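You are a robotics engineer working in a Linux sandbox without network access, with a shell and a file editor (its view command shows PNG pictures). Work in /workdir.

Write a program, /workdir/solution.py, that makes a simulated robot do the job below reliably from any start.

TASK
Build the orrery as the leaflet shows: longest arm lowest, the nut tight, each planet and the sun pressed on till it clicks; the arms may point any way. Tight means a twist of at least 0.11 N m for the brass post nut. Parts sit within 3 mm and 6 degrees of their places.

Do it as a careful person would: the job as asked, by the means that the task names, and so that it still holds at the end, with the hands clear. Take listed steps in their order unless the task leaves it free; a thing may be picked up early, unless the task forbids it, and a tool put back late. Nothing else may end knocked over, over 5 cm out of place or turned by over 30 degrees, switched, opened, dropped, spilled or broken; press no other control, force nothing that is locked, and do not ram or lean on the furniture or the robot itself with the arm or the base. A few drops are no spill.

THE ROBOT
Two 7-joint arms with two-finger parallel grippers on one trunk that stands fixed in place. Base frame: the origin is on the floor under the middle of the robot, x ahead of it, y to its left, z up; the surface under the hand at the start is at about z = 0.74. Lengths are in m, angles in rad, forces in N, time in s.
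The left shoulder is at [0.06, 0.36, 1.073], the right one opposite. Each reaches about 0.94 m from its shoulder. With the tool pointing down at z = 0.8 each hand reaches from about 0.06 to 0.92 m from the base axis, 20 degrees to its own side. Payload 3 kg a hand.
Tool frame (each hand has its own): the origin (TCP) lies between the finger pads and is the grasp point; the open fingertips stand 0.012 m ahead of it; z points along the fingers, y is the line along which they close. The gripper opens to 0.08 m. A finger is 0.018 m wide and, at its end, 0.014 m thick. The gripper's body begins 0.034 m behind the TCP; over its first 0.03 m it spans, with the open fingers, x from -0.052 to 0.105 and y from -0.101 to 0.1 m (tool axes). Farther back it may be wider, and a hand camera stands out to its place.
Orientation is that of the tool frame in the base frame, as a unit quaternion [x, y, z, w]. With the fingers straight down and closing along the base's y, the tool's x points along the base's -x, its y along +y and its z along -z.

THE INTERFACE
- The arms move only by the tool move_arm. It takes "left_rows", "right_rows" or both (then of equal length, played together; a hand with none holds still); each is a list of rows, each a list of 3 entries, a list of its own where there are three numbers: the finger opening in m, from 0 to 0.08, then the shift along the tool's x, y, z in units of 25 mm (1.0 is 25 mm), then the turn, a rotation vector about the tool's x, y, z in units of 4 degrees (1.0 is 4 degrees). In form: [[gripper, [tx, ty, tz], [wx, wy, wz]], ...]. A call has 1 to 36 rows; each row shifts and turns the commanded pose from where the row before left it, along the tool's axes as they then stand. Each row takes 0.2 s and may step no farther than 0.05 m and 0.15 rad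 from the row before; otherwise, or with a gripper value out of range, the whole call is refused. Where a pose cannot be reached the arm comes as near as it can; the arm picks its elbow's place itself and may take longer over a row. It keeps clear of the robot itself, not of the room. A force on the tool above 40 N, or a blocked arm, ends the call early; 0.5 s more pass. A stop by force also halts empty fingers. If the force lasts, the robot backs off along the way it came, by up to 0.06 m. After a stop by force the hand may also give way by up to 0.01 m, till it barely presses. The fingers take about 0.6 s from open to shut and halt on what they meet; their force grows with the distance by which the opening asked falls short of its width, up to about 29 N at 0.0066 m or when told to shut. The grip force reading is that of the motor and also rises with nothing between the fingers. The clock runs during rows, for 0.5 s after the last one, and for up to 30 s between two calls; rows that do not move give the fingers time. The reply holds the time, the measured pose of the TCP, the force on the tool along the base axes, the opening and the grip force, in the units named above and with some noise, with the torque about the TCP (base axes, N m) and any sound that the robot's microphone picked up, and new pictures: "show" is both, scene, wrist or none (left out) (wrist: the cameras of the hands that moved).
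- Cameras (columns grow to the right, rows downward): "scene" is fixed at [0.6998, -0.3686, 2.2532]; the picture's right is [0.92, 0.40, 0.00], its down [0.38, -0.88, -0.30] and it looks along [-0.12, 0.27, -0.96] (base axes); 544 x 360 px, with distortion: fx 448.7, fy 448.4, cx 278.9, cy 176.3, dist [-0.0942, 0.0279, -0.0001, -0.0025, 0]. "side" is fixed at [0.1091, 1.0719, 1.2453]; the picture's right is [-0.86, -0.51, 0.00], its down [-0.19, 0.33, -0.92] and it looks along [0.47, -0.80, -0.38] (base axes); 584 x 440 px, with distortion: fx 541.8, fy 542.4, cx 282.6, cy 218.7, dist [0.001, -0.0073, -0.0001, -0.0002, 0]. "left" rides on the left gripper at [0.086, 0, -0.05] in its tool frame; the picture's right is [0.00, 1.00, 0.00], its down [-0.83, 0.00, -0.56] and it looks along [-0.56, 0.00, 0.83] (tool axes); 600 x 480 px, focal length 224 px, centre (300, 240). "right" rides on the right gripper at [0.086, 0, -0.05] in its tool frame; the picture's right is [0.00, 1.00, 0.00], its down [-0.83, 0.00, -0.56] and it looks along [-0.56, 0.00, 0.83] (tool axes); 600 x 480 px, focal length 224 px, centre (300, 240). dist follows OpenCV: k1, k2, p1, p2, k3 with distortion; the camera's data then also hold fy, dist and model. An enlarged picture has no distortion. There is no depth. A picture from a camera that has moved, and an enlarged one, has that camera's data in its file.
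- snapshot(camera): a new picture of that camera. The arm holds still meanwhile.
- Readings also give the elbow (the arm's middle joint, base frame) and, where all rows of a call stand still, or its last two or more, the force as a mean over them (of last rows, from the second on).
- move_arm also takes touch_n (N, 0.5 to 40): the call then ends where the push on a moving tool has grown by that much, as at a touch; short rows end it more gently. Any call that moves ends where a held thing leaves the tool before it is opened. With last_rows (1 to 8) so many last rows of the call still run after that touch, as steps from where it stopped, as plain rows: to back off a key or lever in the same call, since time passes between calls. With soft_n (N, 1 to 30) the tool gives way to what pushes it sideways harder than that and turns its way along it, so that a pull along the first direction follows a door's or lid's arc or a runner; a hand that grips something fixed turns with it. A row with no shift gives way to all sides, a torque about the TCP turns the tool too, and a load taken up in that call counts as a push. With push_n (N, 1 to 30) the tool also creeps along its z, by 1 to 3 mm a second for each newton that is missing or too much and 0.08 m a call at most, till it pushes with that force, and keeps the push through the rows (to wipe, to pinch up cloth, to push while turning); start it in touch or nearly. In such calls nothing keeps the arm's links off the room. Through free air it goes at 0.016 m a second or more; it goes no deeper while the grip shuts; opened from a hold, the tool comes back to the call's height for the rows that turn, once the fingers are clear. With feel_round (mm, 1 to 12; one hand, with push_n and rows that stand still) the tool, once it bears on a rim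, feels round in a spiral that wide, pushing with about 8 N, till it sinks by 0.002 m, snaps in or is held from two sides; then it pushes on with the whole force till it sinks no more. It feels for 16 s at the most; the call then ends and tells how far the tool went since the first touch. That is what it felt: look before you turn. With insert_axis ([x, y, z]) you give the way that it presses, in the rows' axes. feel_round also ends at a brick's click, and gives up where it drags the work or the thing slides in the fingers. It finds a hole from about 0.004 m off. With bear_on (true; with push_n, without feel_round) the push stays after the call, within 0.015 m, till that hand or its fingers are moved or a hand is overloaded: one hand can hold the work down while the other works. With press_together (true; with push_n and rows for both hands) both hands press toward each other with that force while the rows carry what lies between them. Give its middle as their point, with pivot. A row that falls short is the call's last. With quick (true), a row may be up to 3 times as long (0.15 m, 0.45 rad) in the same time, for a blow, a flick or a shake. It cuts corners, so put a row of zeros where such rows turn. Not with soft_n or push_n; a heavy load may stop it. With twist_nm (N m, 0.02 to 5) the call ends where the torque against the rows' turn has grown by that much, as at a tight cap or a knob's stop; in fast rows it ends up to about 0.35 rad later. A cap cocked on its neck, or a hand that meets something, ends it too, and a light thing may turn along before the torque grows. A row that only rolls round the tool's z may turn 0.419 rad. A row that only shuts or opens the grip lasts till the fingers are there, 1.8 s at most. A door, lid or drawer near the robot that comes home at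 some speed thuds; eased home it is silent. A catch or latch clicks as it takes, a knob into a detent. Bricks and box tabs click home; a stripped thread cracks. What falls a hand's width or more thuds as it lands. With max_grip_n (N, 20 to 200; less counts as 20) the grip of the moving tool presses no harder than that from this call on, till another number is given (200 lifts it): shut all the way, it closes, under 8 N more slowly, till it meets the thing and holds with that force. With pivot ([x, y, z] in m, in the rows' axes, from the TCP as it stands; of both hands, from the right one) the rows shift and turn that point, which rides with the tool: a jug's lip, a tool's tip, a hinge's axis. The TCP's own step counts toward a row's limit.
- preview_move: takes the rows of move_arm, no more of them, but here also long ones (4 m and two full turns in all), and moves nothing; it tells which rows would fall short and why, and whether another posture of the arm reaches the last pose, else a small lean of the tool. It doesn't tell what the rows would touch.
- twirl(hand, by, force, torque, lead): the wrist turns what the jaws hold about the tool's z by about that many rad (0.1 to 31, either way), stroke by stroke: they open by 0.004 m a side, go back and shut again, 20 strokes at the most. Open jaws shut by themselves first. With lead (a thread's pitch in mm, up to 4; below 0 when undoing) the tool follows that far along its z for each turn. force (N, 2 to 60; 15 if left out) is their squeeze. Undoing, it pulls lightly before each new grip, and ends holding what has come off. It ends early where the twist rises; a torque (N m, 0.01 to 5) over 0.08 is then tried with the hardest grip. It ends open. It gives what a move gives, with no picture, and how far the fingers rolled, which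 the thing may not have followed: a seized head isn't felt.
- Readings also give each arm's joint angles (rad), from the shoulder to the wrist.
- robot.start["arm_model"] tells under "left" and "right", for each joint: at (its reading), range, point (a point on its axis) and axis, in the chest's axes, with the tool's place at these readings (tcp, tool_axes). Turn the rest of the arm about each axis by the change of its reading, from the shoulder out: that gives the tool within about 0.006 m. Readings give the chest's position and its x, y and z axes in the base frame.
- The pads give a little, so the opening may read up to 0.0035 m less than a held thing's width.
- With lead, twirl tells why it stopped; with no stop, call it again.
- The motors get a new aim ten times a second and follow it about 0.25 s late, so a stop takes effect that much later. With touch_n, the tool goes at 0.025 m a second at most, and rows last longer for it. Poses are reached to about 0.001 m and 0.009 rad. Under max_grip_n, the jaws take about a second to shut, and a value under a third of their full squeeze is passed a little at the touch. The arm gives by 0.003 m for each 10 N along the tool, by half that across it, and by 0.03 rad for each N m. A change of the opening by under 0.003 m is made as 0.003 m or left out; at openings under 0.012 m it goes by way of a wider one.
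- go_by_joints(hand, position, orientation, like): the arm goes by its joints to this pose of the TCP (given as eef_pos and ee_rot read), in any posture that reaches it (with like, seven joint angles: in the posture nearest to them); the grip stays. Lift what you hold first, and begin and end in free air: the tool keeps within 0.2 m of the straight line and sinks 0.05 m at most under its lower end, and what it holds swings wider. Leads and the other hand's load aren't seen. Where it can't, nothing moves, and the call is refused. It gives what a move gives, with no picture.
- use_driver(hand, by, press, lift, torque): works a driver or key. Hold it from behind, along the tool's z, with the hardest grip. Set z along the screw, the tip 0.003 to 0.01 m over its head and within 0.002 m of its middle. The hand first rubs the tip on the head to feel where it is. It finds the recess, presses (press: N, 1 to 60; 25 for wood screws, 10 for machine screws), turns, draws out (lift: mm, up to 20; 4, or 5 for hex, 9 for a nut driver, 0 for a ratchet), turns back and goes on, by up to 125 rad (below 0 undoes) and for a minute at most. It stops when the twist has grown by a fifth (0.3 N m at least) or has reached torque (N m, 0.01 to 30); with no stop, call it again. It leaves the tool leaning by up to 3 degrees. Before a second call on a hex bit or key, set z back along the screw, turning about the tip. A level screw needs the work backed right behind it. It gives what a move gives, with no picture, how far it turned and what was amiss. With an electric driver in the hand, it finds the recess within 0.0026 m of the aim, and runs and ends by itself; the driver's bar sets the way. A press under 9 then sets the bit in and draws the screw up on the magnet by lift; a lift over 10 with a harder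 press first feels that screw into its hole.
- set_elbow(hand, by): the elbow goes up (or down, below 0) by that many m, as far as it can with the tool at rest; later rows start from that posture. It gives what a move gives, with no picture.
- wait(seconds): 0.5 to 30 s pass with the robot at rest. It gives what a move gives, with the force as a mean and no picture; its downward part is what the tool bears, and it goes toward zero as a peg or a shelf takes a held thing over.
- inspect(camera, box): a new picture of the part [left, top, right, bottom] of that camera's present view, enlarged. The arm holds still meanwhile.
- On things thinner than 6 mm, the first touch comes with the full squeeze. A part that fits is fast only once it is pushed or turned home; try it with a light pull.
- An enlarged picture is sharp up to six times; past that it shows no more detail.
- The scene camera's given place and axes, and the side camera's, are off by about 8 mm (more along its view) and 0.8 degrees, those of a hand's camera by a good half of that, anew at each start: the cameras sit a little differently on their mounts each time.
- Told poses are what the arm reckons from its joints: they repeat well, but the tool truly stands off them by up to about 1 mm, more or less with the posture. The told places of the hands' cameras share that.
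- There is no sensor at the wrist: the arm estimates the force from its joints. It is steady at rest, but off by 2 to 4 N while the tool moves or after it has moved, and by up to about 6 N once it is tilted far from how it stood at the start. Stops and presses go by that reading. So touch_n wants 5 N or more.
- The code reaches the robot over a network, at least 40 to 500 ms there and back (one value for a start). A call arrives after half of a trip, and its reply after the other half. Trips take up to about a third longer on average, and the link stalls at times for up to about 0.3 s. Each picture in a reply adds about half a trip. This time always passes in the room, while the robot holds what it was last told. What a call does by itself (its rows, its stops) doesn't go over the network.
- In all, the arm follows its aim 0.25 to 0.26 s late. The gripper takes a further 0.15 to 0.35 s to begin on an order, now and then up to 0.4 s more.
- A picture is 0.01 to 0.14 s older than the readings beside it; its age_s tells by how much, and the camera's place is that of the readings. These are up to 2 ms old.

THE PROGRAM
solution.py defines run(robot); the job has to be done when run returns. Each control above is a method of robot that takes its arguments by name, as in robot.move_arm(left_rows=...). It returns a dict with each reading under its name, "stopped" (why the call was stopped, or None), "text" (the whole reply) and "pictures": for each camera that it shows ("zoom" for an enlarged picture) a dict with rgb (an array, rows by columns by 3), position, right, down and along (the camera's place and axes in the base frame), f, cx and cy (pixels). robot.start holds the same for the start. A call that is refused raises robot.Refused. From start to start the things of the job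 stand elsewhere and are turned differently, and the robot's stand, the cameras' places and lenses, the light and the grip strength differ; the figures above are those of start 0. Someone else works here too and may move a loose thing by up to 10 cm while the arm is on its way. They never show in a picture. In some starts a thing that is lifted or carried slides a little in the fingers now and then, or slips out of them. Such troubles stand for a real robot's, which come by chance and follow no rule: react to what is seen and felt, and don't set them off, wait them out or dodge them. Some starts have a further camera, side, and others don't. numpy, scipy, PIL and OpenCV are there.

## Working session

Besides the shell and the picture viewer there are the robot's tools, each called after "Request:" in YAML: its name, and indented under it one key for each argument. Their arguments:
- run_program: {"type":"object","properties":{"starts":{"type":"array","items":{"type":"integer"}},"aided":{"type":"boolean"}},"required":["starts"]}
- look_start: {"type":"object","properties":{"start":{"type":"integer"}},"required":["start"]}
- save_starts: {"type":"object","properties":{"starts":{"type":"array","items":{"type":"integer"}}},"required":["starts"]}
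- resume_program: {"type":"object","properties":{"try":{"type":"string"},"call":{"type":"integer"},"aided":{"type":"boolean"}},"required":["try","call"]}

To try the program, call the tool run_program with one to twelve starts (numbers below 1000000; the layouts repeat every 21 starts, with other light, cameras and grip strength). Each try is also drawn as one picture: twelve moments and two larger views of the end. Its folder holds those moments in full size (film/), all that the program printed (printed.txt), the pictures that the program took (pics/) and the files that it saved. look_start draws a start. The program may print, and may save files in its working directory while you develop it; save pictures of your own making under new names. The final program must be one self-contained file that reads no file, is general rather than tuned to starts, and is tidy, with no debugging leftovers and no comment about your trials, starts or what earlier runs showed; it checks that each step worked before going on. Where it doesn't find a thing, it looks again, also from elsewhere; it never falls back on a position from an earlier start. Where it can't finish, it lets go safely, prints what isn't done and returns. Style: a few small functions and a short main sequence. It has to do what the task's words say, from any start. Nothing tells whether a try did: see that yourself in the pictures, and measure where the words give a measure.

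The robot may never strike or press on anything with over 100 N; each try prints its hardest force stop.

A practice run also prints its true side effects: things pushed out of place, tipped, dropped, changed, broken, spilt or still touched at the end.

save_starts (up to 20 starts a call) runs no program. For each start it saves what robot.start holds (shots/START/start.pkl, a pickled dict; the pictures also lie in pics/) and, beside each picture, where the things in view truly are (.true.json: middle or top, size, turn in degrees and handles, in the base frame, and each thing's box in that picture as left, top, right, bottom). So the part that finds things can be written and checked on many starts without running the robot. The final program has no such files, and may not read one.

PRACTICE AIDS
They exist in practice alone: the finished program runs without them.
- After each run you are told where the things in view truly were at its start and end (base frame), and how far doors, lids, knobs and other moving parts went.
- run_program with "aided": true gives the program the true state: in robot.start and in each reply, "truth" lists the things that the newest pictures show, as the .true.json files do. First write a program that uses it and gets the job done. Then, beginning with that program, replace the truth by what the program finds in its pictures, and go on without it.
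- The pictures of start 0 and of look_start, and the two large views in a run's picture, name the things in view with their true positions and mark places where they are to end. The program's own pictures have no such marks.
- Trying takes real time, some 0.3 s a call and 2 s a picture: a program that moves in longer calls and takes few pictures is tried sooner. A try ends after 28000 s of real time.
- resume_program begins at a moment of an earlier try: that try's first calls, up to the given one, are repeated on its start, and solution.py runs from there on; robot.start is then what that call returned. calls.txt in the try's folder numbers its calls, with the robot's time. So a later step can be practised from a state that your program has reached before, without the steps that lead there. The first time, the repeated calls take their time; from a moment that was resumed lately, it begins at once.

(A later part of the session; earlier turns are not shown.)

View /workdir/view/a.png

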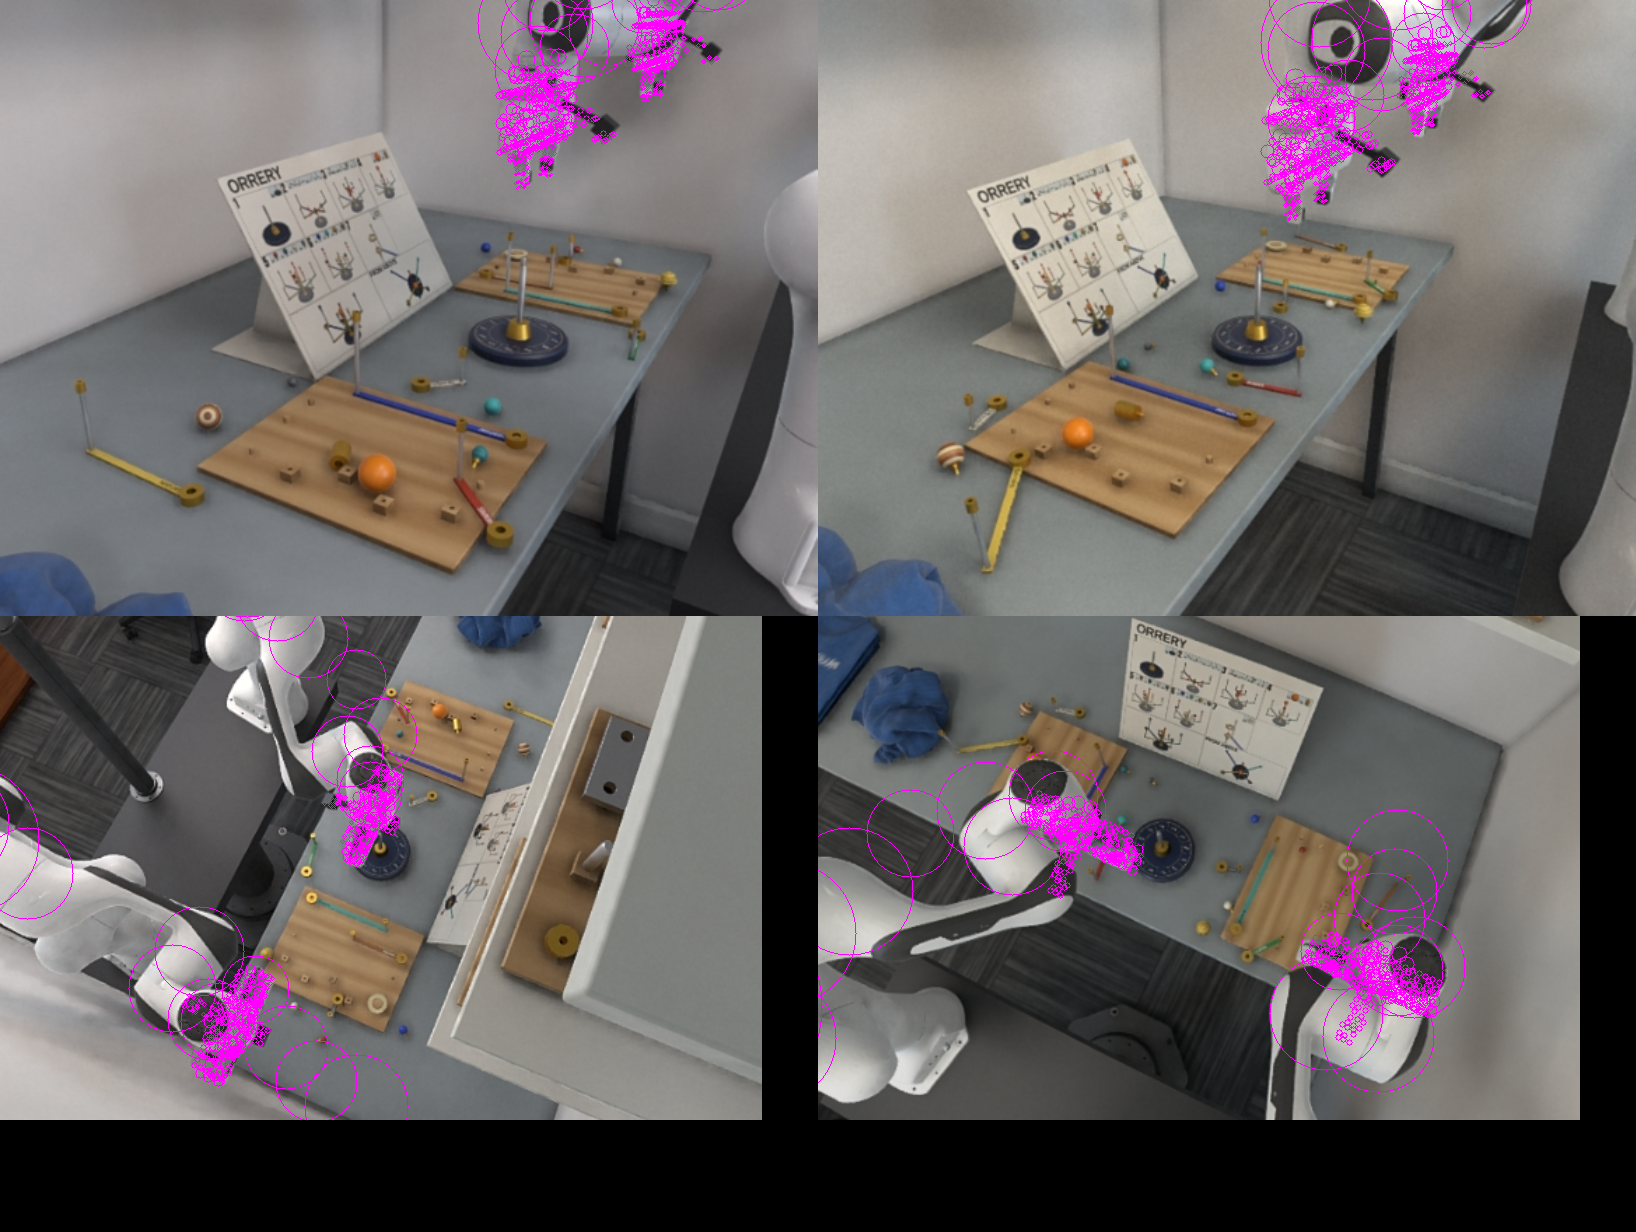

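```bash
cd /workdir && ls && wc -l src/* old_src/* tools/*
```

```text
__pycache__
exp
old_src
pics
runs
shots
solution.py
src
start0
tools
view
  117 src/10_geometry.py
  145 src/15_things.py
  181 src/30_hand.py
   90 old_src/10_geometry.py
   84 old_src/20_view.py
  146 old_src/30_hand.py
   60 old_src/40_calib.py
    6 tools/build.sh
   24 tools/cal1.py
   22 tools/cal2.py
   22 tools/cal3.py
    1 tools/cal_left0.npy
  443 tools/core.py
   37 tools/dev.py
   13 tools/geo1.py
   63 tools/geo2.py
   14 tools/grip1.py
   27 tools/ik1.py
   56 tools/lib0.py
    4 tools/log.sh
   12 tools/montage.py
   25 tools/ortho.py
   20 tools/rl.py
    4 tools/saved.py
    3 tools/show.py
   18 tools/sv.py
   18 tools/t1.py
   10 tools/truth_table.py
   69 tools/vis0.py
 1734 total
```

```bash
cd /workdir && cat src/10_geometry.py src/15_things.py src/30_hand.py
```

```text
"""Builds the orrery in the leaflet's order: the arms, the nut, the sun, the planets and the ring."""
from dataclasses import dataclass, field
from functools import cached_property, lru_cache
from itertools import product

import cv2
import numpy as np
from numpy.linalg import inv, norm
from scipy.spatial.transform import Rotation

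UP = np.array([0.0, 0.0, 1.0])
TOOL_DOWN = np.diag([-1.0, 1.0, -1.0])
CAMERA_AT = np.array([0.086, 0.0, -0.05])
CAMERA_AXES = np.array([[0.0, -0.8269, -0.5623], [1.0, 0.0, 0.0], [0.0, -0.5623, 0.8269]])
YAWS = np.arange(-180, 180, 15)

TABLE_Z, TRAY_Z = 0.740, 0.749
DIAL_HEIGHT, DIAL_RINGS = 0.019, (0.0647, 0.0446)
COLLAR_HEIGHT, SHOULDER_HEIGHT, POST_HEIGHT = 0.040, 0.129, 0.141
HUB_HEIGHT, SOCKET_HEIGHT, PEG_LENGTH, PIN_LENGTH = 0.011, 0.012, 0.011, 0.0075
NUT_HEIGHT, NUT_PIN_HEIGHT, SUN_RADIUS = 0.030, 0.0405, 0.020

# colour, the arm's length and height, the ball's radius, and the way the arm is to point
PLANETS = {"neptune": ("blue", 0.223, 0.118, 0.0105, 150), "uranus": ("teal", 0.199, 0.107, 0.011, -150),
           "saturn": ("yellow", 0.164, 0.094, 0.013, 180), "jupiter": ("brown", 0.124, 0.080, 0.016, 0),
           "mars": ("red", 0.098, 0.077, 0.0075, 180), "earth": ("green", 0.078, 0.064, 0.0095, 0),
           "venus": ("white", 0.058, 0.053, 0.009, 180), "mercury": ("grey", 0.040, 0.044, 0.0065, 0)}


class Failed(Exception):
    """A step did not work."""


# ---------------------------------------------------------------- geometry

def unit(v):
    return v / np.maximum(norm(v, axis=-1, keepdims=True), 1e-12)


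def turn(rotvecs):
    w = np.asarray(rotvecs, float)
    return Rotation.from_rotvec(w.reshape(-1, 3).copy()).as_matrix().reshape(w.shape + (3,))


def rotvec(R):
    return Rotation.from_matrix(R).as_rotvec()


def spin(degrees, axis=UP):
    return turn(np.radians(degrees)[..., None] * np.asarray(axis))


def swing(a, b):
    """The shortest turn that takes direction a to b."""
    axis = np.cross(a, b)
    return turn(unit(axis + 1e-9) * np.arctan2(norm(axis, axis=-1), (a * b).sum(-1))[..., None])


def angle(a, b):
    return np.degrees(np.arccos(np.clip((unit(a) * unit(b)).sum(-1), -1, 1)))


def heading(v):
    return np.degrees(np.arctan2(v[..., 1], v[..., 0]))


def toward(degrees):
    a = np.radians(degrees)
    return np.stack([np.cos(a), np.sin(a), 0 * a], -1)


def tool(yaw, pitch=0.0):
    """Fingers down, the camera facing yaw; a pitch leans the fingertips that way too."""
    return spin(yaw) @ spin(pitch, [0, -1, 0]) @ TOOL_DOWN


def pose(p, R=np.eye(3)):
    """A pose as a 4 x 4 matrix, or a stack of them."""
    p = np.asarray(p, float)
    T = np.zeros(np.broadcast_shapes(p.shape[:-1], R.shape[:-2]) + (4, 4))
    T[..., :3, :3], T[..., :3, 3], T[..., 3, 3] = R, p, 1
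    return T


def place(T):
    return T[..., :3, 3]


def axes(T):
    return T[..., :3, :3]


def axis(T):
    return T[..., :3, 2]


def shifted(T, by):
    return pose(place(T) + by, axes(T))


def carried(T, points):
    """Points given in the frame T, in the frame that T is given in."""
    points = np.asarray(points, float)
    return points @ np.swapaxes(axes(T), -1, -2) + (place(T)[..., None, :] if points.ndim > 1 else place(T))


def grid(*values):
    """All combinations of the values, one column each."""
    return [column.ravel() for column in np.meshgrid(*values, indexing="ij")]


def circle(centre, normal, radius, n=32):
    u = unit(np.cross(normal, [0.3, 0.5, 0.8]))
    a = np.linspace(0, 2 * np.pi, n, endpoint=False)[:, None]
    return centre + radius * (np.cos(a) * u + np.sin(a) * np.cross(normal, u))


# ---------------------------------------------------------------- things

@dataclass(eq=False)
class Solid:
    """A ball, a drum about z or a block, by its middle and its half sizes."""
    kind: str
    centre: np.ndarray
    half: np.ndarray
    colour: str = None
    bore: float = 0.0
    turned: np.ndarray = None

    def gap(self, points):
        """The distance to the surface, below 0 inside."""
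        d = points - self.centre
        x, y, z = np.moveaxis(abs(d if self.turned is None else d @ self.turned), -1, 0)
        if self.kind == "ball":
            return np.sqrt(x * x + y * y + z * z) - self.half[0]
        if self.kind == "drum":
            r = np.sqrt(x * x + y * y)
            out = [np.maximum(r - self.half[0], self.bore - r if self.bore else -1), z - self.half[2]]
        else:
            out = [x - self.half[0], y - self.half[1], z - self.half[2]]
        return np.sqrt(sum(np.maximum(o, 0) ** 2 for o in out)) + np.minimum(np.maximum.reduce(out), 0)

    def beads(self):
        """Small balls that line the surface from inside, as rows of x, y, z and radius."""
        if self.kind == "ball":
            return np.append(self.centre, self.half[0])[None]
        r = min(self.half.min(), max(0.002, 0.36 * self.half.min()))
        room = self.half - r
        cells = np.column_stack(grid(*[np.linspace(-1, 1, int(np.ceil(h / r)) + 1) for h in room]))
        cells = cells[abs(cells).max(1) == 1]
        if self.kind == "drum":
            cells[:, :2] = unit(cells[:, :2]) * abs(cells[:, :2]).max(1, keepdims=True)
        points = cells * room if self.turned is None else cells * room @ self.turned.T
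        return np.column_stack([self.centre + points, np.full(len(points), r)])

    def edges(self, eye):
        """The curves that may show as edges from the eye."""
        d, r, h = eye - self.centre, self.half[0], self.half[2] * UP
        if self.kind == "block":
            return [self.centre + self.half * np.linspace([-0.9, y, z], [0.9, y, z], 16)
                    for y, z in product((-1, 1), (-1, 1))]
        if self.kind == "ball":
            k = r * r / (d @ d)
            return [circle(self.centre + k * d, unit(d), r * np.sqrt(1 - k), 64)]
        rims = [circle(self.centre + end, UP, radius) for end in (h, -h) for radius in (r, self.bore) if radius]
        side = np.degrees(np.arccos(min(1, r / norm(d[:2]))))
        return rims + [self.centre + r * toward(heading(d) + a) + np.linspace(-0.8 * h, 0.8 * h, 12)
                       for a in (side, -side)]


def ball(centre, radius, colour=None):
    return Solid("ball", np.array(centre, float), np.full(3, radius), colour)


def drum(bottom, top, radius, colour=None, bore=0.0, x=0.0):
    return Solid("drum", np.array([x, 0, (bottom + top) / 2]), np.array([radius, radius, (top - bottom) / 2]),
                 colour, bore)


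def block(low, high, colour=None):
    return Solid("block", np.add(low, high) / 2, abs(np.subtract(high, low)) / 2, colour)


@dataclass(eq=False)
class Thing:
    """Solids in a frame of their own, z up when built; pose is None while its place is not known."""
    name: str
    kind: str
    solids: list
    pose: np.ndarray = None
    fitted: bool = False
    shunned: list = field(default_factory=list)

    @cached_property
    def beads(self):
        return np.concatenate([solid.beads() for solid in self.solids])

    @cached_property
    def bounds(self):
        reach = np.array([s.half if s.turned is None else abs(s.turned) @ s.half for s in self.solids])
        centres = np.array([s.centre for s in self.solids])
        return block((centres - reach).min(0), (centres + reach).max(0))

    def gap(self, points):
        local = carried(inv(self.pose), points)
        return np.minimum.reduce([solid.gap(local) for solid in self.solids])

    def at(self, T):
        return Thing(self.name, self.kind, self.solids, T)


def clearance(beads, things, most=0.03):
    """For each row of beads, how far they stay from the things."""
    gaps = np.full(len(beads), most)
    low, high = (beads[..., :3] - beads[..., 3:]).min(1), (beads[..., :3] + beads[..., 3:]).max(1)
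    for thing in things:
        middle, half = carried(thing.pose, thing.bounds.centre), abs(axes(thing.pose)) @ thing.bounds.half + most
        rows = np.flatnonzero(((low < middle + half) & (high > middle - half)).all(1))
        row, column = np.nonzero((abs(beads[rows, :, :3] - middle) < half + beads[rows, :, 3:]).all(2))
        near = beads[rows[row], column]
        np.minimum.at(gaps, rows[row], thing.gap(near[:, :3]) - near[:, 3])
    return gaps


def beads_at(poses, beads):
    points = carried(poses, beads[:, :3])
    return np.concatenate([points, np.broadcast_to(beads[:, 3:], points.shape[:-1] + (1,))], -1)


def make_parts():
    """The kit's parts by name."""
    parts = [Thing("stand", "stand", [drum(0, DIAL_HEIGHT, 0.075), drum(DIAL_HEIGHT, COLLAR_HEIGHT, 0.017),
                                      drum(COLLAR_HEIGHT, SHOULDER_HEIGHT, 0.005),
                                      drum(SHOULDER_HEIGHT, POST_HEIGHT, 0.004)])]
    for name, (colour, length, height, radius, _) in PLANETS.items():
        parts.append(Thing(name + " arm", "arm", [
            drum(0, HUB_HEIGHT, 0.013, "brass", 0.0051), block([0.013, -0.005, 0], [length + 0.005, 0.005, 0.004], colour),
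            drum(0.004, height - SOCKET_HEIGHT, 0.003, x=length),
            drum(height - SOCKET_HEIGHT, height, 0.0055, "brass", 0.0021, x=length)]))
        collar = PIN_LENGTH - PEG_LENGTH - radius
        parts.append(Thing(name, "planet", [
            ball([0, 0, 0], radius, name), drum(collar, 0.001 - radius, 0.004, "brass"),
            drum(collar - PIN_LENGTH + 0.002, collar, 0.002, "brass")] + [drum(-0.0043, -0.001, 0.016)] * (name == "saturn")))
    parts += [Thing("nut", "nut", [drum(0, NUT_HEIGHT, 0.0108, "brass"), drum(NUT_HEIGHT, NUT_PIN_HEIGHT - 0.001, 0.003, "brass")]),
              Thing("sun", "sun", [ball([0, 0, 0], SUN_RADIUS, "orange")]),
              Thing("ring", "ring", [drum(-0.002, 0.002, 0.0225, "cream", 0.01335)])]
    return {part.name: part for part in parts}


@lru_cache(maxsize=None)
def gripper(millimetres):
    """The gripper at that opening, in the tool's frame, fingers first."""
    w = millimetres / 2000
    fingers = [block([-x, side * w, back], [x, side * (w + thick), front]) for side in (1, -1) for x, thick, back, front
               in ((0.009, 0.015, 0.001, 0.0116), (0.0098, 0.018, -0.012, 0.003), (0.0105, 0.0245, -0.036, -0.010))]
    body = [block([-0.0195, -0.102, -0.06], [0.0195, 0.102, -0.034]), block([-0.024, -0.104, -0.106], [0.024, 0.104, -0.048]),
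            block([-0.054, -0.018, -0.084], [-0.02, 0.018, -0.0435]), drum(-0.172, -0.104, 0.047),
            block([-0.03, -0.09, -0.142], [0.03, 0.09, -0.112]), block([0.02, -0.014, -0.1], [0.085, 0.014, -0.07]),
            Solid("block", np.array([0.0905, 0, -0.0645]), np.array([0.0145, 0.0145, 0.0145]), turned=spin(42, [0, 1, 0]))]
    return Thing("gripper", "gripper", fingers + body)


# ---------------------------------------------------------------- the hands

class Linkage:
    """The joints of one arm; postures come in stacks, one to a row."""

    def __init__(self, start, side):
        model = start["arm_model"][side]
        chest, frame = np.array(start["chest position"]), np.array(start["chest axes"])
        self.zero, self.limits = np.array(model["at"]), np.array(model["range"]).T
        self.points = chest + np.array(model["point"] + [model["tcp"]]) @ frame
        self.axes = unit(np.array(model["axis"]) @ frame)
        self.tool = (np.array(model["tool_axes"]) @ frame).T

    def forward(self, q):
        """The joints' points and axes, and the tool's pose."""
        R, points, pivots = np.eye(3)[None], [np.tile(self.points[0], (len(q), 1))], []
        for k, step in enumerate(turn((q - self.zero).T[..., None] * self.axes[:, None])):
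            R = R @ step
            pivots.append(R @ self.axes[k])
            points.append(points[-1] + R @ (self.points[k + 1] - self.points[k]))
        return np.stack(points[:7], 1), np.stack(pivots, 1), pose(points[7], R @ self.tool)

    def solve(self, poses):
        """Postures with the elbow upright for these poses, and how far they stay off the joints' ends."""
        bearing = np.radians(heading(place(poses) - 0.2 * axis(poses) - self.points[0]))
        twist = np.arctan2(-poses[:, 1, 0] - poses[:, 0, 1], poses[:, 1, 1] - poses[:, 0, 0])
        q = np.column_stack([-bearing] + [np.full(len(poses), a) for a in (0, 0, 2.0, 0, 1.1)] + [twist - bearing])
        for _ in range(20):
            points, pivots, now = self.forward(q)
            miss = np.hstack([place(poses) - place(now), 0.2 * rotvec(axes(poses @ inv(now)))])
            slope = np.concatenate([np.cross(pivots, place(now)[:, None] - points), 0.2 * pivots], 2)
            slope[:, 2] = 0
            step = np.linalg.solve(slope @ slope.transpose(0, 2, 1) + 1e-4 * np.eye(7), slope @ miss[..., None])[..., 0]
            q = q + step / np.maximum(1, abs(step).max(1, keepdims=True) / 0.4)
        middle = self.limits.mean(0)
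        q = (q - middle + np.pi) % (2 * np.pi) - np.pi + middle
        room = np.column_stack([q - self.limits[0], self.limits[1] - q, q[:, 3] - 0.6, 2.0 - abs(q[:, 4])]).min(1)
        return q, np.where(norm(miss, axis=1) < 0.001, room, -1)

    def beads(self, q):
        """Balls round the links from the upper arm to the wrist, and the tool's pose."""
        points, pivots, T = self.forward(q)
        shoulder, bend, elbow, wrist, back, side = *points.transpose(1, 0, 2)[1:5], pivots[:, 4], pivots[:, 5]
        balls = [((shoulder + bend) / 2, 0.08), (bend, 0.09), (elbow, 0.11), (wrist + 0.38 * back, 0.09),
                 (wrist + 0.29 * back, 0.07), (wrist + 0.21 * back + 0.02 * side, 0.07),
                 (wrist + 0.11 * back + 0.07 * side, 0.055), (wrist + 0.07 * side, 0.07), (wrist, 0.068)]
        balls += [(place(T) - depth * axis(T), 0.06) for depth in (0.19, 0.25)]
        return np.stack([np.column_stack([centre, np.full(len(q), r)]) for centre, r in balls], 1), T


class Hand:
    """One arm with its gripper and its camera."""

    def __init__(self, robot, side, world):
        self.robot, self.side, self.world = robot, side, world
        self.sign = 1 if side == "left" else -1
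        self.linkage = Linkage(robot.start, side)
        self.home = pose([0.34, 0.38 * self.sign, 1.12], tool(0))
        self.mount = np.zeros(6)
        self.other = self.held = self.grasp = None
        self.read(robot.start, lost=True)
        self.opening = min(self.width, 0.08)

    def read(self, reply, lost=False):
        """Takes in a reply; lost says that the commanded pose is no longer known."""
        self.reply = reply
        self.pose = pose(reply[self.side + "_eef_pos"], Rotation.from_quat(reply[self.side + "_ee_rot"]).as_matrix())
        self.width = reply[self.side + "_gripper_width"]
        self.joints = np.array(reply[self.side + "_joint angles"])
        self.force = np.array(reply[self.side + "_contact_force"])
        if lost or reply.get("stopped") or norm(place(self.aim) - place(self.pose)) > 0.012:
            self.aim = self.pose
        if self.held:
            self.held.pose = self.pose @ self.grasp
            if "left the tool" in (reply.get("stopped") or "") or self.width < 0.002:
                part, self.held = self.held, None
                raise Dropped(part)
        return reply.get("stopped")

    def body(self, q=None, opening=None):
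        """The arm and its gripper as things to keep clear of."""
        beads, T = self.linkage.beads((self.joints if q is None else q)[None])
        base = [ball(self.linkage.points[0] - depth * UP, 0.1) for depth in (0, 0.12, 0.24)]
        return [Thing("arm", "robot", [ball(b[:3], b[3]) for b in beads[0]] + base, np.eye(4)),
                gripper(round(1000 * (self.width if opening is None else opening))).at(T[0])]

    def obstacles(self):
        return [thing for thing in self.world.things() if thing is not self.held] + self.other.body()

    def check(self, poses, opening, things, load=None):
        """Postures for these poses, and by how much each is clear of the things; -1 where it is out of reach."""
        beads = gripper(round(1000 * opening)).beads
        gaps = clearance(beads_at(poses, beads if load is None else np.vstack([beads, load])), things)
        q, free = np.zeros((len(poses), 7)), np.flatnonzero(gaps > 0)
        if len(free):
            q[free], room = self.linkage.solve(poses[free])
            links = clearance(self.linkage.beads(q[free])[0], things)
            gaps[free] = np.where(room > 0.06, np.minimum.reduce([gaps[free], links, room / 20]), -1)
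        return q, gaps

    def load(self):
        return beads_at(self.grasp, self.held.beads) if self.held else None

    def passes(self, postures, things):
        """Whether the arm keeps clear, by more the farther from both ends, on its way through these postures."""
        legs = [np.linspace(a, b, int(abs(b - a).max() / 0.05) + 2) for a, b in zip(postures, postures[1:])]
        links, poses = self.linkage.beads(np.concatenate(legs))
        for leg in np.split(place(poses), np.cumsum([len(leg) for leg in legs])[:-1]):
            if (leg[:, 2].min() < leg[[0, -1], 2].min() - 0.03
                    or norm(leg - np.linspace(leg[0], leg[-1], len(leg)), axis=1).max() > 0.16):
                return False
        beads = gripper(round(1000 * self.width)).beads
        beads = beads_at(poses, np.vstack([beads, self.load()]) if self.held else beads)
        gaps = np.minimum(clearance(beads, things), clearance(links, things))
        gone = np.append(0, np.cumsum(norm(np.diff(place(poses), axis=0), axis=1)))
        wanted = np.minimum(min(gaps[0], 0.004) + 0.15 * gone, min(gaps[-1], 0.004) + 0.15 * (gone[-1] - gone))
        return bool((gaps > np.minimum(wanted, 0.018) - 0.001).all())

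    def route(self, goal):
        """The lowest clear way to the goal, as stops with their postures."""
        things, rises = self.obstacles(), (0, 0.04, 0.09, 0.15, 0.23, 0.32)
        half = pose((place(self.pose) + place(goal)) / 2 * [0.85, 1, 0] + 1.08 * UP, tool(-20 * self.sign))
        stops = np.array([shifted(end, rise * UP) for end in (self.pose, goal) for rise in rises] + [half, self.home])
        q, room = self.linkage.solve(stops)
        n = len(rises)
        for via in ([], [2 * n], [2 * n + 1]):
            for up, down in sorted(product(range(n), range(n)), key=lambda k: rises[k[0]] + rises[k[1]]):
                way = [up] * (up > 0) + via + [n + down] * (down > 0) + [n]
                if room[way].min() > 0.03 and self.passes([self.joints, *q[way]], things):
                    return zip(stops[way], q[way])
        raise Failed(f"the {self.side} hand finds no clear way to {np.round(place(goal), 3)}")

    def travel(self, goal):
        """Goes through free air to the goal."""
        for stop, q in self.route(goal):
            try:
                reply = self.robot.go_by_joints(hand=self.side, position=place(stop).tolist(), like=q.tolist(),
                                                orientation=Rotation.from_matrix(axes(stop)).as_quat().tolist())
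            except self.robot.Refused as refusal:
                raise Failed(f"the {self.side} arm: {refusal}")
            self.aim = stop
            stopped = self.read(reply)
            if stopped:
                raise Failed(f"the {self.side} arm was stopped: {stopped}")

    def park(self):
        if norm(place(self.pose) - place(self.home)) > 0.02:
            self.travel(self.home)

    def play(self, poses, **options):
        """Goes through the poses, in the steps that the robot resolves; tells why it stopped early, if it did."""
        rows = []
        for T in poses:
            step = inv(self.aim) @ T
            shift, twist = np.round(place(step), 4), 2 * np.round(rotvec(axes(step)) / 2, 4)
            rows.append([self.opening, (shift / 0.025).tolist(), (twist / np.radians(4)).tolist()])
            self.aim = self.aim @ pose(shift, turn(twist))
        return self.read(self.robot.move_arm(**{self.side + "_rows": rows}, **options))

    def move(self, goal, speed=0.1, **options):
        """A short straight move."""
        way, twist = place(goal) - place(self.aim), rotvec(axes(goal @ inv(self.aim)))
        n = min(36, int(max(norm(way) / (0.2 * speed), norm(twist) / 0.06)) + 1)
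        parts = np.arange(1, n + 1)[:, None] / n
        return self.play(pose(place(self.aim) + parts * way, turn(parts * twist) @ axes(self.aim)), **options)

    def grip(self, opening):
        self.opening = float(np.clip(opening, 0, 0.08))
        self.play([self.aim] * 2)

    def look(self, point=None, span=0.0):
        """A picture, enlarged so that it shows about that span round the point."""
        if point is None:
            return View(self.robot.snapshot(camera=self.side)["pictures"][self.side], self.mount)
        v = carried(inv(self.pose @ pose(CAMERA_AT, CAMERA_AXES) @ pose(self.mount[:3])), point)
        half = np.array([300, 240]) * np.clip(223.5 * span * norm(v) / v[2] ** 2 / 480, 1 / 6, 1)
        middle = np.clip([300, 240] + 223.5 * v[:2] / v[2], half, [600, 480] - half)
        box = [int(round(b)) for b in (*(middle - half), *(middle + half))]
        return View(self.robot.inspect(camera=self.side, box=box)["pictures"]["zoom"], self.mount)
```

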